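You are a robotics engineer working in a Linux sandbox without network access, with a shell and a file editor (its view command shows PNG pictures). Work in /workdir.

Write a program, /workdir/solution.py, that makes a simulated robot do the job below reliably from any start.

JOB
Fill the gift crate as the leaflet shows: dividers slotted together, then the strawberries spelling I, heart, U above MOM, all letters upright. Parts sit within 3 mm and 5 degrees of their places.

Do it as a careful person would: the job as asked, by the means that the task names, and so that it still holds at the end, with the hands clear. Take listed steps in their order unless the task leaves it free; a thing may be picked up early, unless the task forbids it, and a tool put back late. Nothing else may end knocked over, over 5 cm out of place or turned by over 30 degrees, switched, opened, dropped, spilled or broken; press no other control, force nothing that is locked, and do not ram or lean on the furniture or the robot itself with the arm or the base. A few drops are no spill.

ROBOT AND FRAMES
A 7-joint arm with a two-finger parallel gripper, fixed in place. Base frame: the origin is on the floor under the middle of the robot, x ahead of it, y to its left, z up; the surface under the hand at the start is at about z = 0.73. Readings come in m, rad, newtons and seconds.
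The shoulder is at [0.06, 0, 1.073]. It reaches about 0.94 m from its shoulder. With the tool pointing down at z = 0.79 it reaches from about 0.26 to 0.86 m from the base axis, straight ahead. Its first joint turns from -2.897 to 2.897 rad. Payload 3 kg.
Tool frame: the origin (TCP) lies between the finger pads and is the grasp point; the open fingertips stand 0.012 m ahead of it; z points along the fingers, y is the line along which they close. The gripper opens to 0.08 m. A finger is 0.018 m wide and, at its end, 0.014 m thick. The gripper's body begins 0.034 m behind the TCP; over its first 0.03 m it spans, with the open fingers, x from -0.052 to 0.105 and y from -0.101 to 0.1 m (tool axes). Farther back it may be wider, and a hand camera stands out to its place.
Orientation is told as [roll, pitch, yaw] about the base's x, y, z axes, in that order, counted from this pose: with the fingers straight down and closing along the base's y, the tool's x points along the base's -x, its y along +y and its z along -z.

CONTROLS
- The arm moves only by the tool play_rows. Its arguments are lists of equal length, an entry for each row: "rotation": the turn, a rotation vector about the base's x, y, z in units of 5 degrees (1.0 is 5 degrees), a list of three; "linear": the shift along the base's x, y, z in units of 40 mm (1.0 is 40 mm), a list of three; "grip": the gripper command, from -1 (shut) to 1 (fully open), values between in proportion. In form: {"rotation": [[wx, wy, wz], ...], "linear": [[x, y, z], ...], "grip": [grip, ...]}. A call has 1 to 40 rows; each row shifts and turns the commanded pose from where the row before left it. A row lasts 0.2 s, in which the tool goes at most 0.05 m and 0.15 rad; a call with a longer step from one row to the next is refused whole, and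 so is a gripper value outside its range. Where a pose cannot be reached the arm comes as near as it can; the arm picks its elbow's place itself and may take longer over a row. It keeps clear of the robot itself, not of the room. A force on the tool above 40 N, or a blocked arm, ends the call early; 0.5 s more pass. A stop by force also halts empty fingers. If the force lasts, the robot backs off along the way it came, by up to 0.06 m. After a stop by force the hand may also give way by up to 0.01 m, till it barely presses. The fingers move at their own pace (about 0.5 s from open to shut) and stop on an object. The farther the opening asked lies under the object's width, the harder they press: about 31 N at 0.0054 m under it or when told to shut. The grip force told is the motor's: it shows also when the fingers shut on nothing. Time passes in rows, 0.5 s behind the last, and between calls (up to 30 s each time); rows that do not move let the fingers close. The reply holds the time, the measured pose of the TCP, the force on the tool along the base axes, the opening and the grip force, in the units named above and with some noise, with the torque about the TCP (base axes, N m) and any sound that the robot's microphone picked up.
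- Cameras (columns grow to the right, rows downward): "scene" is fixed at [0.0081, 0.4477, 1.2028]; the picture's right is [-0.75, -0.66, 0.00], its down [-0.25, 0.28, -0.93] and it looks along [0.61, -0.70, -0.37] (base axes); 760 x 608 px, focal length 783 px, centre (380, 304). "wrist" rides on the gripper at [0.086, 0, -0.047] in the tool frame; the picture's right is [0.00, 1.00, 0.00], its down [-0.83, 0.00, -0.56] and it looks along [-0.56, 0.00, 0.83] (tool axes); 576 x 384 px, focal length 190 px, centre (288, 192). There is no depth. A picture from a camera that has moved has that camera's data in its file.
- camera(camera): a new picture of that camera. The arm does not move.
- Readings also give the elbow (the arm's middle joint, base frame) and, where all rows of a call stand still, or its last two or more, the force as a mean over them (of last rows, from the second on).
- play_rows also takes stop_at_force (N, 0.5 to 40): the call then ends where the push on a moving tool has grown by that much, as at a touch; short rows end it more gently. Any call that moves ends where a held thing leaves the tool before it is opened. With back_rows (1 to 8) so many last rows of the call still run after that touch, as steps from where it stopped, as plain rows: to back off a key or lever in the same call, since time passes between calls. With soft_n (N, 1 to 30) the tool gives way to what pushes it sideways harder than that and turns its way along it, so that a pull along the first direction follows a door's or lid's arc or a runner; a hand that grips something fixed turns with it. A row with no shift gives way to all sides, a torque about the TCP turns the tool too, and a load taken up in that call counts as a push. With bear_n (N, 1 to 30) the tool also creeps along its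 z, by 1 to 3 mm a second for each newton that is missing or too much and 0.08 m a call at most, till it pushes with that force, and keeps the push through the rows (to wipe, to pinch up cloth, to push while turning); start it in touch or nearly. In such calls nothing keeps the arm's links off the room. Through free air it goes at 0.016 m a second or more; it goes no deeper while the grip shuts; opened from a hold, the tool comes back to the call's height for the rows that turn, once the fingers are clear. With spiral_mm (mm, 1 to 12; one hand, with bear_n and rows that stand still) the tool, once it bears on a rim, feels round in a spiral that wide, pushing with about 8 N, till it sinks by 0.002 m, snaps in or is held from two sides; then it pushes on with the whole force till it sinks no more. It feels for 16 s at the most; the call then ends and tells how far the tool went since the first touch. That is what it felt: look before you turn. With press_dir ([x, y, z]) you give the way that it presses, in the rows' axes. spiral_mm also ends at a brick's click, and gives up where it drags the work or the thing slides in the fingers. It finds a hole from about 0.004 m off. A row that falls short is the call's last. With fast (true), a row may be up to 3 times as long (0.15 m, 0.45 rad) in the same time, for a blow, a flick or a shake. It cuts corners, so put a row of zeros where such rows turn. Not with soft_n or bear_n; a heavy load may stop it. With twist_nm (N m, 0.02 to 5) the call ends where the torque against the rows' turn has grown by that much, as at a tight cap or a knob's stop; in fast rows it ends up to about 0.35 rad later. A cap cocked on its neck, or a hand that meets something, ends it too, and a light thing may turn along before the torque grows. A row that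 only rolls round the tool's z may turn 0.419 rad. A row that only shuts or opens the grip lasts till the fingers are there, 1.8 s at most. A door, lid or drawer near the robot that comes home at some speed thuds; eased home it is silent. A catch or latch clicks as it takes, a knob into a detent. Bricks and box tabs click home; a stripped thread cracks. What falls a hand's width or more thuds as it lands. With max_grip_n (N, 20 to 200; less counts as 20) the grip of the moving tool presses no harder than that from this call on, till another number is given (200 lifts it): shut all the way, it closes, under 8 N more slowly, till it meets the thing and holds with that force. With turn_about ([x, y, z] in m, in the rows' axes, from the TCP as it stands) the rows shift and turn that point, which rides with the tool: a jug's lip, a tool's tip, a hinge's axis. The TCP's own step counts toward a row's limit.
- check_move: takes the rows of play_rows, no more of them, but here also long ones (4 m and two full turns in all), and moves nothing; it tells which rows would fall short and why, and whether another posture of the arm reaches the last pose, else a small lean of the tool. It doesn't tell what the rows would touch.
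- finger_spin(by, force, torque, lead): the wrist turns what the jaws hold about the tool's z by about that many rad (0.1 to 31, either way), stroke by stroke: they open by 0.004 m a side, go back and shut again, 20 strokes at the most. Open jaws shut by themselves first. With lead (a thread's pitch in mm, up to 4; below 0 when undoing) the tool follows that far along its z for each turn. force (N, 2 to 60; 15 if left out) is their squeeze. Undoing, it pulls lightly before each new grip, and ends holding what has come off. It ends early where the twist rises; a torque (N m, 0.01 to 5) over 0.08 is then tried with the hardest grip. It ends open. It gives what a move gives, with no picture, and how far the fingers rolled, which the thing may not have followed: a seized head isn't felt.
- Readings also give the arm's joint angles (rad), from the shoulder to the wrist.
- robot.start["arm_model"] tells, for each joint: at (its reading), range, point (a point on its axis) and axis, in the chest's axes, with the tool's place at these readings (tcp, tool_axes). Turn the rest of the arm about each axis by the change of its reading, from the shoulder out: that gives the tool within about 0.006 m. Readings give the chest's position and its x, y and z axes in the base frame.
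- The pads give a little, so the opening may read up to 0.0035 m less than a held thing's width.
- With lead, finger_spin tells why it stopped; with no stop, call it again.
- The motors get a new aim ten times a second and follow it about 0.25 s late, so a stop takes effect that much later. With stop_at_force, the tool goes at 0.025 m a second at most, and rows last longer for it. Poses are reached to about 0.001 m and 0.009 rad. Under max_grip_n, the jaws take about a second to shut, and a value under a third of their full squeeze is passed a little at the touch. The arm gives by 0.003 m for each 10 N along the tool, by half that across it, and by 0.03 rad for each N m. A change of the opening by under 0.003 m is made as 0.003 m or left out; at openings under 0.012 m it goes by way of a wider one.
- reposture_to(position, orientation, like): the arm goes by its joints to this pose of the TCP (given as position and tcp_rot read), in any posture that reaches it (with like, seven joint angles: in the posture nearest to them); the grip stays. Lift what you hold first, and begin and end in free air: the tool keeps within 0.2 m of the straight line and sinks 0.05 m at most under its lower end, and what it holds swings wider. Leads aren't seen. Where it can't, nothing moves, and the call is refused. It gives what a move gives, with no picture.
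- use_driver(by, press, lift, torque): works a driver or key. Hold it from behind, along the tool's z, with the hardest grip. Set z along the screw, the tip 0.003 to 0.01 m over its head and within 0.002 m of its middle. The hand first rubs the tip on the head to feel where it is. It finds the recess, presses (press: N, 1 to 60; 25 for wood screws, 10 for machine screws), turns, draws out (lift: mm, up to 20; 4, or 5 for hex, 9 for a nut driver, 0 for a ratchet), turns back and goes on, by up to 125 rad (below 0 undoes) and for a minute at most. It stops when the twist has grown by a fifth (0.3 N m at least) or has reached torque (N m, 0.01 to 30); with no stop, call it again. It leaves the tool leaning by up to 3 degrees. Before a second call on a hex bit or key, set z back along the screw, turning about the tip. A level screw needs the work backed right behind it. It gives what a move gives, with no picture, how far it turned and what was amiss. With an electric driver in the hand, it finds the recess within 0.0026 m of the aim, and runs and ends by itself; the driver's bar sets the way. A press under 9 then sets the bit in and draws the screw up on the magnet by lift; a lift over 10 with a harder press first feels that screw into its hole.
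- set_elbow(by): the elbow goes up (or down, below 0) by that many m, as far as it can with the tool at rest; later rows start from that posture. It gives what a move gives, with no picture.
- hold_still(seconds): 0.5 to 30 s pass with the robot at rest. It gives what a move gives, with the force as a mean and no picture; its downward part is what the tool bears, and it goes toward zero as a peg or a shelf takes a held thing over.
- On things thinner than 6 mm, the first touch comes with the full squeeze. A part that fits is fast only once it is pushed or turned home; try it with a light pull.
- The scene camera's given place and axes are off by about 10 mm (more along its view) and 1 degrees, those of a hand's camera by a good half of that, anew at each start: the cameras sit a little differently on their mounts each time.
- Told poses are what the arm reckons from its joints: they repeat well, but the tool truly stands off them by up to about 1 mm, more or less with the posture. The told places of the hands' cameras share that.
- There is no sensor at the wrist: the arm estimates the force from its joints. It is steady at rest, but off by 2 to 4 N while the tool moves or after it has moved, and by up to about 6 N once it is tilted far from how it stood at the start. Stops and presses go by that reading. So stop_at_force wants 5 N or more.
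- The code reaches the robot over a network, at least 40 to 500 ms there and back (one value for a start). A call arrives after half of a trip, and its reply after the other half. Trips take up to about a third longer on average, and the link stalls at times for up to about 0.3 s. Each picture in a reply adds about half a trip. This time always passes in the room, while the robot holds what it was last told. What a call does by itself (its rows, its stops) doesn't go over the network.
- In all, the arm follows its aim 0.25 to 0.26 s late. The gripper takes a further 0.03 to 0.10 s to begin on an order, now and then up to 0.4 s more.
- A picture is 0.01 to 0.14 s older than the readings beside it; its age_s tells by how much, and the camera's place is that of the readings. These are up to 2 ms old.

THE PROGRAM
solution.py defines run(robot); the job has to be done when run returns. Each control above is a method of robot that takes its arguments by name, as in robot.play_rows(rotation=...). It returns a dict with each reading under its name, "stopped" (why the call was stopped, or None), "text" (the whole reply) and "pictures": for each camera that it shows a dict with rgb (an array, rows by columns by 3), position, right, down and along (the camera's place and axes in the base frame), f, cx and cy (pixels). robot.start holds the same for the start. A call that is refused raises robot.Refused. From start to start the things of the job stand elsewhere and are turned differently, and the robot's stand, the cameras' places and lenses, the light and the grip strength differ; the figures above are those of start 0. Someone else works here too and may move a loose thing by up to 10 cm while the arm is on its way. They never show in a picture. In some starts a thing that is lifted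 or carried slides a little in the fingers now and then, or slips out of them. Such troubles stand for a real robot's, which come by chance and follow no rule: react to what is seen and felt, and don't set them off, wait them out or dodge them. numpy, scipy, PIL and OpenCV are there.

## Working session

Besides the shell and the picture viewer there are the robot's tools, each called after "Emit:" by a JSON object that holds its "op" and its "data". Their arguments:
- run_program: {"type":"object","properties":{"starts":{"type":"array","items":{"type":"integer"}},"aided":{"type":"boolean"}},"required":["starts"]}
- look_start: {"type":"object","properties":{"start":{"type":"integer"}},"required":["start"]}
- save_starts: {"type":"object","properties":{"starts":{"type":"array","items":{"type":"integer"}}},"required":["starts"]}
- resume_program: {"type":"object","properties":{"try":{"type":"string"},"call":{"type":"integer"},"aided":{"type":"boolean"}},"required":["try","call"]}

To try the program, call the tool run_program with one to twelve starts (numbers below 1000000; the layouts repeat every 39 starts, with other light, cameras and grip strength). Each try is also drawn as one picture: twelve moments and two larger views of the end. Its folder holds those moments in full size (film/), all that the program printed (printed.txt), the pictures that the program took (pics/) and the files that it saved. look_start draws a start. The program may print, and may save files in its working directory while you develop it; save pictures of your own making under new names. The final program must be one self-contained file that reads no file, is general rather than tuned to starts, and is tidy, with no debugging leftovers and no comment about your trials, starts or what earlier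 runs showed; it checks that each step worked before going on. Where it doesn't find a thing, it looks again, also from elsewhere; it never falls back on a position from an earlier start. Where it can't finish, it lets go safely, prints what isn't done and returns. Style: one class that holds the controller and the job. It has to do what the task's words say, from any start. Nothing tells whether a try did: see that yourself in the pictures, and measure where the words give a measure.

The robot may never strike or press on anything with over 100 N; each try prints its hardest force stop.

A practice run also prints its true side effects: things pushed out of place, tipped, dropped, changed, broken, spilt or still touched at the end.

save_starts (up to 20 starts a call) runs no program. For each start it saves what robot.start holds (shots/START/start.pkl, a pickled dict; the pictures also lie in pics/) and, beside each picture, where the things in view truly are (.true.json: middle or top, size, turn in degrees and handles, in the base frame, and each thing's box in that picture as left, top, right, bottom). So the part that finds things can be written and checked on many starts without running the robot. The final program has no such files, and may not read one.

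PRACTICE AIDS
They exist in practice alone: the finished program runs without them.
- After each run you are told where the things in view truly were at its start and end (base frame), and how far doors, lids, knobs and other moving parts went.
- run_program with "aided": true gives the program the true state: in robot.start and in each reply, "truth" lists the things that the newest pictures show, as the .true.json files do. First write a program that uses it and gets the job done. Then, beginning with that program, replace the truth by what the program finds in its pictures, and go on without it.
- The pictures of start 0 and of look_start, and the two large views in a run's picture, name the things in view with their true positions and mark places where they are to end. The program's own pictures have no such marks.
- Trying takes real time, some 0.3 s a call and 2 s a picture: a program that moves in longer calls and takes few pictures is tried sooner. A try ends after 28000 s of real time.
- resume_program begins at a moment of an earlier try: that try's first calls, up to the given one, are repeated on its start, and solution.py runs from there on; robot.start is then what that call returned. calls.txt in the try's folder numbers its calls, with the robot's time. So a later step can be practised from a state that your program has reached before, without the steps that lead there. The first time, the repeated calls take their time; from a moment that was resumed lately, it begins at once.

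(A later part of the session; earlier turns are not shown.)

Emit:
{"op": "run_program", "data": {"starts": [4,5,6,8], "aided": true}}

```text
start 4: the program ran to its end; ended at 518 s after 281 calls; force stops 0; side effects: none; picture: runs/020_start4/film.png
truly, at the start (base frame, m): gift crate middle [0.619, -0.141, 0.745], turned -99.0 degrees; long divider middle [0.67, 0.143, 0.75], turned -97.0 degrees; short divider middle [0.591, 0.153, 0.75], turned -97.0 degrees; short divider middle [0.63, 0.148, 0.75], turned -97.0 degrees; white letter strawberry middle [0.568, -0.46, 0.753], turned -57.0 degrees; red heart strawberry middle [0.61, -0.321, 0.753], turned -117.0 degrees; pink letter strawberry middle [0.69, -0.33, 0.752], turned -89.0 degrees; brown letter strawberry middle [0.682, -0.4, 0.753], turned -109.0 degrees; beige letter strawberry middle [0.673, -0.468, 0.753], turned -75.0 degrees; brown letter strawberry middle [0.602, -0.39, 0.753], turned -92.0 degrees; baking tray middle [0.64, -0.395, 0.735], turned -97.0 degrees
truly, at the end (base frame, m): gift crate middle [0.625, -0.138, 0.745], turned -99.0 degrees; long divider middle [0.624, -0.138, 0.748], turned -99.0 degrees; short divider middle [0.62, -0.166, 0.748], turned 171.0 degrees; short divider middle [0.629, -0.111, 0.748], turned -9.0 degrees; white letter strawberry middle [0.667, -0.088, 0.755], turned -99.0 degrees; red heart strawberry middle [0.659, -0.145, 0.755], turned -99.0 degrees; pink letter strawberry middle [0.65, -0.2, 0.754], turned -99.0 degrees; brown letter strawberry middle [0.583, -0.189, 0.755], turned -98.0 degrees; beige letter strawberry middle [0.592, -0.134, 0.755], turned -99.0 degrees; brown letter strawberry middle [0.6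, -0.079, 0.755], turned -98.0 degrees; crate leaflet middle [0.869, -0.103, 0.863], turned -93.0 degrees; baking tray middle [0.64, -0.395, 0.735], turned -97.0 degrees; divider rack middle [0.631, 0.148, 0.738], turned -97.0 degrees
short divider: it slipped out of the fingers
ERR 0,-1,0/0 -0,-1,0/0 -1,-0,0/0 0,-1,0/0 2,-0,0/0 1,-1,0/0 2,-1,0/1 1,-0,0/0 1,-1,0/1
calls 281 pics 81 cpu 46

start 5: the program ran to its end; ended at 481 s after 277 calls; force stops 0; side effects: none; picture: runs/020_start5/film.png
truly, at the start (base frame, m): gift crate middle [0.622, -0.01, 0.745], turned -2.0 degrees; long divider middle [0.67, 0.221, 0.75], turned -96.0 degrees; short divider middle [0.591, 0.229, 0.75], turned -96.0 degrees; short divider middle [0.631, 0.225, 0.75], turned -96.0 degrees; white letter strawberry middle [0.597, -0.365, 0.753], turned -76.0 degrees; red heart strawberry middle [0.485, -0.267, 0.749], turned -108.0 degrees; pink letter strawberry middle [0.696, -0.217, 0.752], turned -70.0 degrees; brown letter strawberry middle [0.677, -0.295, 0.753], turned -102.0 degrees; beige letter strawberry middle [0.677, -0.364, 0.753], turned -68.0 degrees; brown letter strawberry middle [0.598, -0.295, 0.753], turned -85.0 degrees; divider rack middle [0.631, 0.225, 0.738], turned -96.0 degrees
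truly, at the end (base frame, m): gift crate middle [0.627, -0.007, 0.745], turned -1.0 degrees; long divider middle [0.627, -0.007, 0.748], turned 179.0 degrees; short divider middle [0.655, -0.007, 0.748], turned -91.0 degrees; short divider middle [0.599, -0.006, 0.748], turned 89.0 degrees; white letter strawberry middle [0.571, 0.028, 0.755], turned -1.0 degrees; red heart strawberry middle [0.628, 0.028, 0.755], turned 0.0 degrees; pink letter strawberry middle [0.684, 0.027, 0.754], turned -2.0 degrees; brown letter strawberry middle [0.682, -0.041, 0.755], turned 0.0 degrees; beige letter strawberry middle [0.627, -0.041, 0.755], turned -2.0 degrees; brown letter strawberry middle [0.57, -0.039, 0.755], turned 0.0 degrees; crate leaflet middle [0.874, 0.013, 0.863], turned -92.0 degrees; divider rack middle [0.631, 0.225, 0.738], turned -96.0 degrees; baking tray middle [0.636, -0.295, 0.735], turned -90.0 degrees
short divider: it slipped out of the fingers
short divider: it slipped out of the fingers
ERR 0,0,0/0 1,0,0/0 0,0,0/0 -1,-1,0/0 0,0,0/1 0,-0,0/-1 -0,0,0/1 1,-1,0/-1 -0,-0,0/1
calls 277 pics 81 cpu 51

start 6: the program ran to its end; ended at 1083 s after 457 calls; force stops 1, the hardest at 40 N; side effects: none; picture: runs/020_start6/film.png
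truly, at the start (base frame, m): gift crate middle [0.563, -0.025, 0.745], turned 161.0 degrees; long divider middle [0.669, 0.228, 0.75], turned -94.0 degrees; short divider middle [0.589, 0.234, 0.75], turned -94.0 degrees; short divider middle [0.629, 0.231, 0.75], turned -94.0 degrees; white letter strawberry middle [0.61, -0.367, 0.753], turned -75.0 degrees; red heart strawberry middle [0.514, -0.214, 0.749], turned -22.0 degrees; pink letter strawberry middle [0.688, -0.226, 0.752], turned -81.0 degrees; brown letter strawberry middle [0.689, -0.297, 0.753], turned -101.0 degrees; beige letter strawberry middle [0.69, -0.366, 0.753], turned -67.0 degrees; brown letter strawberry middle [0.609, -0.298, 0.753], turned -84.0 degrees; divider rack middle [0.629, 0.231, 0.738], turned -94.0 degrees
truly, at the end (base frame, m): gift crate middle [0.553, -0.041, 0.745], turned 154.0 degrees; long divider middle [0.553, -0.042, 0.748], turned 154.0 degrees; short divider middle [0.527, -0.029, 0.748], turned -116.0 degrees; short divider middle [0.578, -0.054, 0.748], turned -116.0 degrees; white letter strawberry middle [0.518, 0.015, 0.755], turned -26.0 degrees; red heart strawberry middle [0.566, -0.02, 0.755], turned -82.0 degrees; pink letter strawberry middle [0.688, -0.226, 0.752], turned -81.0 degrees; brown letter strawberry middle [0.689, -0.297, 0.753], turned -101.0 degrees; beige letter strawberry middle [0.69, -0.366, 0.753], turned -67.0 degrees; brown letter strawberry middle [0.609, -0.298, 0.753], turned -84.0 degrees; divider rack middle [0.629, 0.231, 0.738], turned -95.0 degrees; baking tray middle [0.648, -0.297, 0.735], turned -89.0 degrees; crate leaflet middle [0.886, -0.067, 0.863], turned -87.0 degrees
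long divider: it slipped out of the fingers
long divider: it slipped out of the fingers
short divider: it slipped out of the fingers
short divider: it slipped out of the fingers
berry heart: it slipped out of the fingers
berry heart: it slipped out of the fingers
berry heart: it slipped out of the fingers
berry heart: it slipped out of the fingers
berry heart: it slipped out of the fingers
berry heart: it slipped out of the fingers
berry heart: it slipped out of the fingers
berry heart: it slipped out of the fingers
berry heart: the fingers met something on their way down
berry heart: it slipped out of the fingers
berry heart: it slipped out of the fingers
berry heart: the fingers met something on their way down
berry heart: it slipped out of the fingers
berry heart: it slipped out of the fingers
berry heart: it slipped out of the fingers
ERR 0,-1,0/0 -1,1,0/0 -1,-0,0/0 -0,-0,0/0 2,-10,0/-56 146,-142,-2/-55 219,-173,-2/-58 266,-199,-2/-41 107,-173,-2/-58
calls 457 pics 137 cpu 195

start 8: the program ran to its end; ended at 461 s after 219 calls; force stops 0; side effects: none; picture: runs/020_start8/film.png
truly, at the start (base frame, m): gift crate middle [0.47, 0.376, 0.745], turned -34.0 degrees; long divider middle [0.381, 0.632, 0.75], turned -60.0 degrees; short divider middle [0.311, 0.593, 0.75], turned -60.0 degrees; short divider middle [0.346, 0.613, 0.75], turned -60.0 degrees; white letter strawberry middle [0.751, 0.165, 0.753], turned -31.0 degrees; red heart strawberry middle [0.637, 0.249, 0.753], turned -146.0 degrees; pink letter strawberry middle [0.709, 0.32, 0.752], turned -37.0 degrees; brown letter strawberry middle [0.759, 0.27, 0.753], turned -57.0 degrees; beige letter strawberry middle [0.807, 0.221, 0.753], turned -23.0 degrees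; brown letter strawberry middle [0.702, 0.214, 0.753], turned -40.0 degrees; divider rack middle [0.346, 0.613, 0.738], turned -60.0 degrees; baking tray middle [0.729, 0.241, 0.735], turned -45.0 degrees; crate leaflet middle [0.688, 0.648, 0.863], turned -39.0 degrees
truly, at the end (base frame, m): gift crate middle [0.471, 0.378, 0.745], turned -34.0 degrees; long divider middle [0.471, 0.377, 0.748], turned -34.0 degrees; short divider middle [0.308, 0.535, 0.732], turned -61.0 degrees; short divider middle [0.447, 0.393, 0.748], turned -124.0 degrees; white letter strawberry middle [0.751, 0.165, 0.753], turned -31.0 degrees; red heart strawberry middle [0.637, 0.249, 0.753], turned -146.0 degrees; pink letter strawberry middle [0.709, 0.32, 0.752], turned -37.0 degrees; brown letter strawberry middle [0.759, 0.27, 0.753], turned -57.0 degrees; beige letter strawberry middle [0.807, 0.221, 0.753], turned -23.0 degrees; brown letter strawberry middle [0.702, 0.214, 0.753], turned -40.0 degrees; divider rack middle [0.347, 0.613, 0.738], turned -61.0 degrees; baking tray middle [0.729, 0.241, 0.735], turned -45.0 degrees; crate leaflet middle [0.688, 0.648, 0.863], turned -39.0 degrees
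long divider: it slipped out of the fingers
short divider: it slipped out of the fingers
short divider: the fingers missed it
short divider: it is out of reach
short divider: it is out of reach
short divider: it is out of reach
short divider: it is out of reach
short divider: it is out of reach
short divider: it is out of reach
short divider: it is out of reach
short divider: it is out of reach
short divider: it is out of reach
short divider: it is out of reach
short divider: it is out of reach
short divider: it is out of reach
short divider: it is out of reach
short divider: it is out of reach
ERR 1,-1,0/0 -1,0,0/0 -1,56,0/0 407,-55,-2/3 210,-49,-2/-112 174,50,-2/-3 339,26,-2/-6 366,91,-2/11 227,26,-2/-6
calls 219 pics 83 cpu 34
```

```bash
cd /workdir; ls; wc -l src/*.py; cat build.sh; cat tr.sh; cat ed.py
```

```text
__pycache__
base.py
bm0.pkl
bm0.py
bm1.pkl
bm1.py
brows.pkl
build.sh
cal0.py
cal5.pkl
dbg.py
dev.py
ed.py
exp
exp.sh
held.py
lay.py
lf.py
lg.py
mont.py
mounts.pkl
old
pics
res_017.pkl
res_018.pkl
runs
shots
show.py
solution.py
src
start0
t1.py
t10.py
t11.py
t12.py
t13.py
t14.py
t15.py
t16.py
t17.py
t18.py
t2.py
t3.py
t4.py
t5.py
t6.py
t7.py
t8.py
t9.py
tr.sh
v
vis.py
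  121 src/a_geo.py
  206 src/b_shapes.py
  390 src/c_vision.py
  232 src/c_wide.py
  205 src/d_plan.py
  597 src/e_job.py
 1751 total
#!/bin/bash
cd /workdir; cat src/[a-z]_*.py > solution.py; [ "$1" = final ] || cat dbg.py >> solution.py; [ "$1" = drop ] && echo "_DROP=($2,$3)" >> solution.py; python -m py_compile solution.py && wc -l solution.py
#!/bin/bash
# tr.sh RUN FROM COUNT : condensed trace
python - "$@" <<'P'
import sys,re
run=sys.argv[1]; a=int(sys.argv[2]); n=int(sys.argv[3]); out=[]; pic=0; call=0
for l in open(f'/workdir/runs/{run}/trace.txt'):
    l=l.strip(); m=re.match(r'#(\d+)',l)
    if m: call=m[1]
    if 'PIC' in l: pic=l.split()[-1]; continue
    if m and ('stopped' not in l and 'DEV' not in l and 'REACH' not in l or 'changed by' in l): continue
    if re.match(r'(look_around|= \(?view|feel|settle|examine|find_in|aim_at|let_go|take|locate_crate|see_table|back_off|= <|= True$|see_leaflet|= Noneleaf)',l): continue
    if l.startswith('see_crate') and 'True' in l and len(sys.argv)<5: continue
    if l.startswith('= ') and 'TRUTH' not in l and '<' in l: continue
    if l.startswith('!!') and out and out[-1].split(': ')[-1]==l[:150].split(': ')[-1]: continue
    l=re.sub(r'^(plan_grip|see_part|is_seated|see_held|see_crate)\(.*?\) = ',r'\1 ',l); l=re.sub(r'(\d)\.\d(?=[ >])',r'\1',l).replace(' divider','').replace('berry ','').replace('RuntimeError','')
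    if l.startswith('see_berries') or l.startswith('see_div'): l=re.sub(r' y-?\d+ t\d+>','>',l).replace('(view) = None','')
    out.append(f'{call}/{pic} '+l[:150])
print(len(out)); print('\n'.join(out[a:a+n]))
P
def sub(f,a,b,n=1):
    f={'a':'src/a_geo.py','b':'src/b_shapes.py','c':'src/c_vision.py','w':'src/c_wide.py','d':'src/d_plan.py','e':'src/e_job.py'}.get(f,f)
    s=open('/workdir/'+f).read(); assert s.count(a)==n,(f,a,s.count(a)); open('/workdir/'+f,'w').write(s.replace(a,b))
```

```bash
cd /workdir; cat src/e_job.py
```

```text
# ---------------------------------------------------------------- controller and job

class GiftCrateJob:
    """Each place is filled in rounds of finding, taking, putting and measuring a part. A step that doesn't work
    raises RuntimeError, and the next round goes on from whatever the hand holds and the camera sees."""

    def __init__(self, robot):
        self.robot = robot
        self.held = self.stray = None
        self.read(robot.start)
        self.aim, self.opening = self.hand, OPEN
        self.told_camera = inv(self.hand) @ make_view(robot.start["pictures"]["wrist"]).told
        self.mount, self.calibrated = np.eye(4), False
        self.crate = self.rack = self.leaflet = None
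        self.loose, self.bare_spots, self.failed_grips = [], [], []
        self.filled = set()

    # ------------------------------------------------------------ moving

    def read(self, reply):
        self.hand = frame(Rotation.from_euler("xyz", reply["tcp_rot"]).as_matrix(), reply["position"])
        self.width = reply["grip_width"]

    def play(self, poses, **options):
        """Takes the hand through the poses, one to a row. Tells why it was stopped, if it was."""
        for first in range(0, len(poses), 40):
            chain = [self.aim] + poses[first:first + 40]
            steps = list(zip(chain, chain[1:]))
            reply = self.robot.play_rows(
                rotation=[(to_twist(b @ inv(a))[3:] / (5 * DEG)).tolist() for a, b in steps],
                linear=[((b - a)[:3, 3] / 0.04).tolist() for a, b in steps],
                grip=[self.opening / 0.04 - 1] * len(steps), **options)
            self.read(reply)
            stopped = reply["stopped"] or ("out of reach" if "out of reach" in reply["text"] else None)
            self.aim = self.hand if stopped else chain[-1] @ from_twist(0.4 * to_twist(inv(chain[-1]) @ self.hand))
            self.check_held(stopped)
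            if stopped:
                return stopped
        return None

    def check_held(self, stopped):
        if self.held and ("left the tool" in (stopped or "")
                          or self.width < (1.2 if is_divider(self.held.shape) else 18) * MM):
            self.stray, self.held = thing(self.held.shape, self.hand @ self.held.pose, sure=False), None
            raise RuntimeError("it slipped out of the fingers")

    def path(self, goals, step, swing=0.14):
        poses = [self.aim]
        for goal in goals:
            poses += between(poses[-1], goal, step, swing)
        return poses[1:]

    def move(self, *goals, step=30 * MM):
        poses = self.path(goals, step)
        stopped = self.play(poses + poses[-1:])
        if stopped:
            raise RuntimeError(f"a move was stopped: {stopped}")

    def feel(self, *goals, force=8):
        """Goes slowly through the goals until something is touched. Tells how far is left to go."""
        self.play(self.path(goals, 4 * MM, 0.02), stop_at_force=force)
        return (inv(goals[-1]) @ self.hand)[2, 3]

    def settle(self, goal, within):
        for _ in range(3):
            if apart(self.hand, goal) < within:
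                break
            self.aim = self.hand
            self.move(goal)

    def set_grip(self, opening, **options):
        self.opening = min(opening, OPEN)
        self.play([self.aim] * 2, **options)

    def lowest(self, hand):
        """The height of the lowest point of the hand and of what it holds."""
        points = corners_of(hand_boxes(self.opening)).reshape(-1, 3)
        if self.held:
            points = np.vstack([points, apply(self.held.pose, self.held.shape.solid)])
        return apply(hand, points)[:, 2].min()

    def travel(self, goal):
        """Up, across and down to the goal, drawing back from the leaflet where that is in the way."""
        if apart(self.aim, goal) < 15 * MM and swing_between(self.aim, goal) < 15 * DEG:
            return self.move(goal)
        depth = max(hand[2, 3] - self.lowest(hand) for hand in [self.aim] + self.path([goal], 1))
        z = depth + (LADEN_PASS_Z if self.held else EMPTY_PASS_Z)
        up, over = (raised(hand, max(0, z - hand[2, 3])) for hand in (self.aim, goal))
        leaflet = [self.leaflet] if self.leaflet else []
        for back in (0, 0.04, 0.08, 0.14):
            goals = [up] + [pulled_in(hand, back) for hand in (up, over) if back] + [over, goal]
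            if all(clearance(hand, OPEN, leaflet) > 5 * MM for hand in self.path(goals, 0.02)):
                break
        return self.move(*goals, step=(25 if self.held else 40) * MM)

    # ------------------------------------------------------------ what is known

    def target(self, index):
        return self.crate.pose @ PLACES[index].within

    def contents(self):
        return [thing(PLACES[index].shape, self.target(index)) for index in self.filled]

    def things(self, but=None):
        known = [self.crate, self.rack, self.leaflet] + self.contents() + self.loose
        return [other for other in known if other and other is not but]

    def missing(self):
        return [place.shape for index, place in enumerate(PLACES) if index not in self.filled]

    def found(self, shape):
        return [part for part in self.loose if part.shape is shape and part.sure]

    def note_loose(self, parts):
        """Newly seen parts replace those known at their places, and the oldest of their kind."""
        kept, missing = [], self.missing()
        for part in sorted(parts + self.loose, key=lambda each: not each.sure):
            room = sum(shape is part.shape for shape in missing) - sum(each.shape is part.shape for each in kept)
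            if room > 0 and all(norm(middle_of(part) - middle_of(each)) > (8 if is_divider(each.shape) else 22) * MM
                                for each in kept):
                kept.append(part)
        self.loose = kept

    def forget(self, part):
        self.loose = [other for other in self.loose if other is not part]

    def note_crate(self, found):
        """The crate is the same when turned half round; the message keeps the direction it had."""
        if not found or found.quality < 0.7 or (self.calibrated and abs(found.pose[2, 3] - TABLE_Z) > 5 * MM):
            return False
        heading = yaw_of(self.crate.pose) if self.filled else azimuth(found.pose[:3, 3]) - 80 * DEG
        if abs(wrap(yaw_of(found.pose) - heading)) > np.pi / 2:
            found.pose = found.pose @ level(0, 0, 0, np.pi)
        self.crate = found
        return True

    # ------------------------------------------------------------ looking

    def look(self):
        view = make_view(self.robot.camera(camera="wrist")["pictures"]["wrist"], self.mount)
        view.hand = view.told @ inv(self.told_camera)
        view.screens = [(view.hand, finger_boxes(self.width, (1 if self.calibrated else 7) * MM))]
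        return screened(view, [self.leaflet] if self.leaflet else [])

    def look_over(self, point, height, ahead=0.0, turned=0.0, pitch=0.0):
        hand = level(*point[:2], TABLE_Z + height, azimuth(point) + turned * DEG)
        hand = within_reach(hand @ frame(turn(y=pitch * DEG), (ahead, 0, 0)))
        while clearance(hand, OPEN, [self.leaflet] if self.leaflet else []) < 10 * MM:
            hand = pulled_in(hand, 0.02)
        if not self.held:
            self.opening = OPEN
        self.travel(hand)
        return self.look()

    def look_around(self, point, height):
        """Views of a point from three sides."""
        turns = (90, 5, -80) if wrist_turn(self.hand) > 5 * DEG else (-80, 5, 90)
        return [self.look_over(point, height, turned=turned) for turned in turns]

    def stations(self, first_side):
        """Points of the table around the crate, beginning on its left (1) or right (-1)."""
        middle = self.crate.pose[:3, 3] if self.crate else np.array(self.robot.start["position"])
        ahead = outward(middle)
        left = np.cross((0, 0, 1), ahead)
        for out, aside in ((0, 0.24), (0, 0), (-0.17, 0.2), (-0.17, 0), (-0.05, 0.36), (0.1, 0.24),
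                           (0, -0.24), (-0.17, -0.2)):
            yield middle + out * ahead + aside * first_side * left

    def see_crate(self, view):
        """Finds the crate in this view, where it last was or elsewhere."""
        if self.held:
            view = screened(view, [thing(self.held.shape, view.hand @ self.held.pose)])
        if self.crate:
            near = screened(view, self.contents() + self.loose)
            if self.note_crate(find_crate_near(near, self.crate.pose, 12 * MM, self.calibrated)):
                return True
        return self.note_crate(find_crate(view, self.calibrated))

    def locate_crate(self):
        """A view from high over the crate."""
        for _ in range(3):
            if self.crate:
                view = self.look_over(self.crate.pose[:3, 3], 0.22, -0.04)
                if self.see_crate(view):
                    return view
            if not any(self.see_crate(self.look_over(point, 0.22)) for point in self.stations(1)):
                break
        raise RuntimeError("the crate was not found")

    def calibrate(self):
        """Finds how the camera sits on the hand from views of the crate from several sides."""
        views, matches, misfit = [], [], np.inf
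        for height, ahead, turned, pitch in ((0.11, 0, 0, 0), (0.08, 0, -90, 0), (0.11, -0.04, -30, -20),
                                             (0.12, 0.02, 30, 20), (0.08, 0, 90, 0), (0.08, 0, 150, 0)):
            view = self.look_over(self.crate.pose[:3, 3], height, ahead, turned, pitch)
            found = find_crate_near(view, self.crate.pose, 25 * MM, calibrated=False)
            if found and found.quality > 0.65:
                views.append(view)
                matches += found.matches
                self.mount, self.crate.pose, misfit = solve_mount(views, matches, self.crate.pose)
        self.calibrated = len(views) >= 5 and misfit < 1.2
        if not self.calibrated:
            self.mount = np.eye(4)
            raise RuntimeError("the views of the crate don't agree")

    def see_leaflet(self):
        view = self.locate_crate()
        middle = self.crate.pose[:3, 3]
        view.screens = view.screens[:1]
        pose = find_leaflet(view, middle + 0.2 * outward(middle))
        if pose is not None:
            self.leaflet = thing(LEAFLET, pose)

    def see_table(self):
        """Notes patches of bare table before the crate, where a berry can be set down and taken anew."""
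        middle = self.crate.pose[:3, 3]
        view = self.look_over(middle - 0.16 * outward(middle), 0.2)
        bare, places = from_above(view, greenness(view).astype(np.float32), TABLE_Z, 10 * MM)
        room = cv2.distanceTransform((bare > 0.4).astype(np.uint8), cv2.DIST_L2, 5) * 10 * MM
        reach = norm(places[..., :2] - SHOULDER[:2], axis=2)
        fit_for_use = (room > 45 * MM) & (reach > 0.34) & (reach < 0.72)
        self.bare_spots = list(zip(places[fit_for_use], room[fit_for_use]))

    def see_berries(self, view):
        seen = find_berries(screened(view, [self.crate] + self.contents()), self.missing())
        for part in seen:
            part.sure = part.quality > SURE
        self.note_loose([part for part in seen if all(apart(part.pose, each.pose) > 22 * MM for each in self.contents())])

    def see_dividers(self, view):
        view = screened(view, [self.crate])
        found = find_rack(view, self.crate.pose)
        if found and found.quality > 0.6:
            self.rack, slots = found, rack_slots(found.pose)
            self.note_loose(list(filter(None, (
                find_divider_near(screened(view, [other for other in slots if other is not slot]), slot.pose, 8 * MM)
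                for slot in slots))))

    def see_part(self, view, part):
        """Finds a loose part again from the one view that the hand has above it."""
        view = screened(view, self.things(but=part))
        if hasattr(part, "edges"):
            found = fit([view], part.shape, part.pose, (1, 1, 1, 2, 2, 2), (3, 2, 2))
            return part if found.quality > 0.4 and norm(middle_of(found) - middle_of(part)) < 5 * MM else None
        if is_divider(part.shape):
            starts = search(view, part.shape, [part.pose @ level(0, 0, 0, a * DEG) for a in (-2, 0, 2)], 6 * MM)
            found = best_of(fit([view], part.shape, start, (3, 5, 0.5, 0.5, 0.3, 5), (3, 2, 2)) for start in starts)
        else:
            found = find_berry_near(view, part.shape, part.pose[:3, 3], 14 * MM)
        return found if found and found.quality > SURE else None

    def see_held(self, view):
        """Measures how the held part sits in the fingers; it is taken to have slid only where the picture shows so."""
        shape, fits, view = self.held.shape, [], screened(view, [self.crate] + self.contents())
        for slid, swung in product((0, 3, 6, 9), (0, 4, -4) if is_divider(shape) else (0, 12, -12)):
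            pose = view.hand @ frame(turn(y=swung * DEG), (0, 0, -slid * MM)) @ self.held.pose
            if is_divider(shape):
                found = fit([view], shape, pose, (0.4, 1, 1, 0.3, 0.4, 1), (3, 2, 2))
            else:
                found = fit_berry(view, shape, pose, (1, 3, 2, 6, 3, 8))
            found.quality -= 0.01 * slid + 0.1 * bool(swung)
            fits.append(found)
        found = best_of(fits)
        self.held.pose = inv(view.hand) @ found.pose
        return found

    def find_in(self, views, guess, radius):
        """Finds the crate, if it is near, and then a part that may lie any way up."""
        before = self.crate.pose
        if apart(guess.pose, before) < 0.16 and self.see_crate(views[1]):
            near = [screened(view, self.contents() + self.loose + [guess]) for view in views]
            self.note_crate(fit(near, CRATE, self.crate.pose, (3, 3, 0.5, 0.1, 0.1, 3), (2, 2)))
            if is_over(guess.pose, before):
                guess = thing(guess.shape, self.crate.pose @ inv(before) @ guess.pose)
        known = [other for other in self.things() if other.sure]
        found = find_anyhow(views, guess, known, radius)
        within = inv(self.crate.pose) @ found.pose
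        if not is_divider(found.shape) and tilt_of(within) < 4 * DEG and abs(within[2, 3] - CRATE_FLOOR) < 2.5 * MM \
                and is_over(found.pose, self.crate.pose):
            standing = self.crate.pose @ level(*within[:2, 3], CRATE_FLOOR, yaw_of(within))
            found.pose = fit([screened(view, known) for view in views], found.shape, standing,
                             (3, 3, 0.01, 0.01, 0.01, 5), (2, 2)).pose
        return found

    def examine(self, guess):
        """Measures a part from close by. Notes it as a loose one if it is surely there."""
        found = self.find_in(self.look_around(middle_of(guess), 0.11), guess, 30 * MM)
        if found.sure:
            self.note_loose([found])
        return found

    def search_for(self, shape, last_seen=None):
        """Looks for a part where it was last seen and then all over the table, however it may lie."""
< truncated lines 296-300 >
...e) == is_divider(shape)]
            if kin:
                see(self.look_over(np.mean(kin, axis=0), 0.11 if is_divider(shape) else 0.17, 0.02))
            wanted = 1
        for point in [last_seen] * (last_seen is not None) + list(self.stations(1 if is_divider(shape) else -1)):
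            if len(self.found(shape)) >= wanted:
                break
            views = self.look_around(point, 0.17)
            see(views[1])
            if len(self.found(shape)) < wanted:
                self.examine(self.find_in(views, thing(shape, level(*point[:2], TABLE_Z)), 0.13))

    # ------------------------------------------------------------ taking

    def goals(self, shape, target, in_hand):
        """The hand's poses that bring a held part to the target; a divider may go in either way round."""
        flips = (0, np.pi) if is_divider(shape) else (0,)
        hands = [target @ level(0, 0, 0, flip) @ inv(in_hand) for flip in flips]
        return sorted(filter(reachable, hands), key=wrist_strain)

    def plan_grip(self, part, target):
        """The best way to take a part: firm, clear of other things, and leading straight to the target."""
        others, best = self.things(but=part), None
        for way in sorted(grips(part), key=lambda each: each.cost):
            if best and way.cost >= best.cost:
                break
            lift = -min(headroom(way.hand, way.opening, others), 0)
            way.hand = raised(way.hand, lift)
            if lift > way.spare or not (reachable(way.hand) and reachable(backed(way.hand))):
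                continue
            gap = min(clearance(backed(way.hand, up), way.opening, others) for up in (0, HOVER / 2)) / MM
            way.cost += 3 * np.clip(4 - gap, 0, 3) + 25 * max(0, 1 - gap)
            if way.kind == "across" and not self.goals(part.shape, target, inv(way.hand) @ part.pose):
                way.cost += 25
            way.cost += 30 * sum(norm((way.hand - hand)[:3, 3]) < 9 * MM and swing_between(way.hand, hand) < 25 * DEG
                                 for hand in self.failed_grips)
            if not best or way.cost < best.cost:
                best = way
        if not best:
            raise RuntimeError("it is out of reach")
        return best

    def approach(self, part, target):
        """Brings the open hand over a part and makes sure that it is still there. Returns the planned grip."""
        for _ in range(3):
            way = self.plan_grip(part, target)
            self.opening = way.opening
            self.travel(backed(way.hand))
            found = self.see_part(self.look(), part)
            if not found:
                raise RuntimeError("it is no longer where it was")
            before, part.pose = part.pose, found.pose
            if apart(before, part.pose) < 8 * MM and swing_between(before, part.pose) < 12 * DEG:
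                break
        way = self.plan_grip(part, target)
        self.opening = way.opening
        self.travel(backed(way.hand))
        return way

    def scoop(self, way):
        """Raises a divider that lies on the rim: the ledge behind one pad lifts its top edge while the other
        pad holds its foot, until it stands between the fingers."""
        start = way.hand
        for pad, opening, ledge in SCOOP[1:]:
            self.opening = opening * MM
            self.move(start @ level(0, way.side * (pad + opening / 2 - 12) * MM, (ledge + 3) * MM), step=4 * MM)

    def take(self, part, target):
        self.forget(part)
        self.stray = part
        way = self.approach(part, target)
        self.failed_grips.append(way.hand)
        self.move(backed(way.hand, 30 * MM))
        left = self.feel(way.hand)
        if left > 2.5 * MM:
            raise RuntimeError("the fingers met something on their way down")
        if way.kind == "edges":
            self.move(raised(way.hand, max(left, 0) + 0.3 * MM))
        in_hand = inv(self.hand) @ part.pose
        if way.kind == "scoop":
            self.scoop(way)
            in_hand = level(in_hand[0, 3], 0, -22 * MM)
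        self.set_grip(0.0, max_grip_n=200 if way.kind in ("faces", "scoop") else 20)
        if not (1.2 * MM < self.width < 27 * MM if is_divider(part.shape) else 22 * MM < self.width < way.opening - MM):
            raise RuntimeError("the fingers missed it")
        if way.kind == "faces":
            upright = np.sign(in_hand[2, 2])
            length_way = unit(in_hand[:3, 0] * [1, 0, 1])
            across = np.array([0, upright * np.sign(length_way[0]), 0])
            in_hand[:3, :3] = np.c_[length_way, across, np.cross(length_way, across)]
        if way.kind != "pinch":
            in_hand[1, 3] -= apply(in_hand, part.shape.middle)[1]
        self.held = SimpleNamespace(shape=part.shape, pose=in_hand, direct=way.kind in ("faces", "scoop", "across"))
        self.stray = None
        self.move(raised(self.aim, 12 * MM), step=6 * MM)
        if way.kind == "faces" and is_over(part.pose, self.crate.pose) and not self.see_crate(self.look()):
            self.feel(way.hand)
            self.let_go()
            raise RuntimeError("the crate came up with it")
        self.failed_grips.pop()

    # ------------------------------------------------------------ putting

    def let_go(self, expected=None, wider=12 * MM):
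        """Opens and backs off. What was held is then expected at this pose, and has to be looked at."""
        if self.held:
            self.stray = thing(self.held.shape, self.hand @ self.held.pose if expected is None else expected)
        self.held = None
        self.set_grip(self.width + wider)
        self.move(backed(self.aim), step=15 * MM)

    def is_ready(self, target):
        """Whether the held part can go to its target in this grip."""
        shape, pose = self.held.shape, self.held.pose
        if is_divider(shape):
            middle = apply(pose, shape.middle)
            sits_well = self.width < 7 * MM and fingers_fit(shape, middle[0])
        else:
            sits_well = abs(pose[1, 2]) < 0.16
        return self.held.direct and sits_well and tilt_of(pose) < 25 * DEG and bool(self.goals(shape, target, pose))

    def aim_at(self, index):
        """Brings the held part over its place, checking part and crate in one picture.
        Returns the hand's pose that seats it."""
        def seating():
            if not self.is_ready(self.target(index)):
                raise RuntimeError("it can't go into its place in this grip")
            return self.goals(self.held.shape, self.target(index), self.held.pose)[0]

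        for _ in range(4):
            goal = seating()
            if is_divider(self.held.shape):
                self.travel(raised(goal, 32 * MM))
            elif apart(self.aim, goal) > 10 * MM or swing_between(self.aim, goal) > 12 * DEG:
                self.travel(raised(goal, 44 * MM))
            view = self.look()
            self.see_held(view)
            if not self.see_crate(view):
                self.locate_crate()
            elif apart(goal, seating()) < 5 * MM:
                return seating()
        self.held.direct = False
        raise RuntimeError("it doesn't come to rest over its place")

    def insert_divider(self, index):
        """One end goes into its slot first and slides up to the wall; the other end then fits too."""
        seat = self.aim_at(index) @ self.held.pose
        side, half = np.sign(-self.held.pose[2, 0] or 1), self.held.shape.length / 2
        steps = [seat @ frame(turn(y=side * rise * MM / (2 * half)), (side * (half + shift * MM), 0, lift * MM))
                 @ level(-side * half, 0, 0) @ inv(self.held.pose)
                 for shift, lift, rise in ((-1.5, 29, 18), (-1.5, 15, 18), (1.5, 15, 18), (2.5, 15, 3),
                                           (1.7, 10, 0), (1.7, -1, 0))]
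        self.move(steps[0])
        left = self.feel(*steps[1:], force=12)
        self.let_go(seat if left < 6 * MM else None)

    def press_home(self, part, index):
        """Pushes a divider that stands in its slots down with the shut fingers, nearer to its higher end."""
        target = self.target(index)
        low, high = divider_feet(part, target)[np.argsort(divider_feet(part, target)[:, 2])]
        along = 0.6 * high[0] * (high[2] - low[2] > 3 * MM)
        hand = min((target @ level(along, 0, DIVIDER_HEIGHT + FINGERTIP, flip) for flip in (0, np.pi)), key=wrist_strain)
        self.forget(part)
        self.stray, self.opening = thing(part.shape, target), 0.0
        self.travel(raised(hand, 25 * MM))
        self.feel(raised(hand, -3 * MM), force=22)
        self.move(backed(hand), step=15 * MM)

    def lay_on_rim(self, index):
        """Lays the held divider flat across the crate's rim, from where it can be scooped up the right way."""
        shape = self.held.shape
        along = apply(self.held.pose, shape.middle)[0]
        if self.width < 7 * MM:
            lying = frame(turn(x=-22 * DEG)) @ level(0, 0, -25 * MM) @ level(along, 0, 0)
        else:
            slope = np.arcsin(self.held.pose[2, 0] * np.sign(self.held.pose[0, 0]))
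            lying = frame(turn(y=-slope), apply(self.held.pose, shape.middle)) @ level(0, 0, -3 * MM)
        place = raised(self.target(index), DIVIDER_HEIGHT)
        spots = ([place @ level(0, 0, 0, np.pi / 2)] if shape is LONG
                 else [place @ level(side * 16 * MM, 0, 0) for side in (1, -1)])
        hands = [spot @ level(0, 0, 0, flip) @ inv(lying) for spot in spots for flip in (0, np.pi)]
        hand = max(hands, key=lambda each: reachable(each) - 0.01 * wrist_strain(each)
                   + 100 * min(clearance(each, 40 * MM, self.things()), 5 * MM))
        self.travel(raised(hand, 25 * MM))
        self.feel(hand, force=6)
        self.let_go(wider=OPEN if self.width < 7 * MM else 10 * MM)

    def set_berry(self, index):
        goal = self.aim_at(index)
        fingers = apply(goal, corners_of(finger_boxes(self.width)))[..., 2].min()
        goal = raised(goal, max(0, self.crate.pose[2, 3] + CRATE_HEIGHT + 1.5 * MM - fingers))
        self.move(raised(goal, np.clip((self.aim - goal)[2, 3], 0, 30 * MM)))
        if self.feel(goal) > 2.5 * MM:
            self.held.direct = False
            raise RuntimeError("it met something over its cell")
        self.settle(goal, 1 * MM)
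        self.let_go(self.target(index), wider=10 * MM)

    def park(self, index):
        """Sets the held berry down on the table, as upright as may be and turned as its place wants."""
        shape, others = self.held.shape, self.things()
        releases = []
        for lean, tilt in zip(RELEASE_LEANS, tilt_left(self.held.pose[:3, 2])):
            hand = frame(lean, (0, 0, TABLE_Z))
            hand = raised(hand, TABLE_Z - apply(hand @ self.held.pose, shape.hull)[:, 2].min())
            drop = max(0, -headroom(hand, self.width + 12 * MM, []))
            releases.append((max(tilt / DEG, 10) + 0.1 * tilt / DEG + 0.5 * drop / MM, raised(hand, drop)))
        release = min(releases, key=lambda entry: entry[0])[1]
        heading = yaw_of(self.target(index)) - yaw_of(release @ self.held.pose)
        solids = cKDTree(np.vstack([apply(other.pose, other.shape.solid)[:, :2] for other in others]))
        spots = sorted(self.bare_spots, key=lambda spot: norm(spot[0] - self.hand[:3, 3])
                       - 4 * min(spot[1], solids.query(spot[0][:2])[0], 80 * MM))
        for (spot, _), off in product(spots[:200:5], sorted(range(-180, 180, 15), key=abs)):
            hand = level(*spot[:2], 0, heading + off * DEG) @ release
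            if reachable(hand) and reachable(raised(hand, 0.06)) and clearance(hand, OPEN, others) > 8 * MM:
                self.travel(raised(hand, 15 * MM))
                self.feel(raised(hand, 0.5 * MM), force=6)
                return self.let_go()
        self.see_table()
        raise RuntimeError("there is no room to set it down")

    def put(self, index):
        divider = is_divider(self.held.shape)
        if self.is_ready(self.target(index)):
            (self.insert_divider if divider else self.set_berry)(index)
        else:
            (self.lay_on_rim if divider else self.park)(index)

    # ------------------------------------------------------------ the job

    def is_seated(self, part, index, patience):
        """Whether a part lies at its place. At first it is held to well within what the job allows."""
        shift, swing = misplacement(part, self.target(index))
        return shift < (2.6 - 0.8 * patience) * MM and swing < (4.5 - 1.0 * patience) * DEG

    def prepare(self):
        if not self.crate:
            self.note_crate(find_crate(make_view(self.robot.start["pictures"]["wrist"]), False))
        self.see_leaflet()
        self.calibrate()
        self.see_leaflet()
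        self.see_table()

    def advance(self, index, patience):
        """One round of work on a place."""
        shape = PLACES[index].shape
        if not self.calibrated:
            self.prepare()
        if self.stray:
            stray, self.stray = self.stray, None
            found = self.examine(stray) if stray.sure else stray
            if not found.sure:
                self.search_for(stray.shape, middle_of(stray))
            elif found.shape is shape and self.is_seated(found, index, patience):
                self.forget(found)
                return self.filled.add(index)
            elif found.shape is shape and is_divider(shape) and is_in_slots(found, self.target(index)):
                return self.press_home(found, index)
        if not self.held:
            if not self.found(shape):
                self.search_for(shape)
            if not self.found(shape):
                raise RuntimeError("it was not found")
            self.take(min(self.found(shape), key=lambda part: apart(part.pose, self.crate.pose)), self.target(index))
        return self.put(index)

    def back_off(self):
        """Gets the hand clear of whatever stopped it."""
        self.aim = self.hand
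        if self.lowest(self.hand) < LADEN_PASS_Z:
            if not self.held and self.opening == 0:
                self.set_grip(self.width + 10 * MM)
            self.move(backed(self.aim, 30 * MM), step=10 * MM)

    def fill(self, index):
        troubled = False
        for count in range(16):
            try:
                if troubled:
                    troubled = False
                    self.back_off()
                self.advance(index, patience=max(0, 1 - count / 6))
            except (RuntimeError, ValueError, self.robot.Refused) as trouble:
                print(f"{PLACES[index].shape.name}: {trouble}")
                troubled = True
            if index in self.filled:
                return True
        return False

    def run(self):
        for index in range(len(PLACES)):
            if not self.fill(index):
                break
        self.locate_crate()


def run(robot):
    GiftCrateJob(robot).run()
```

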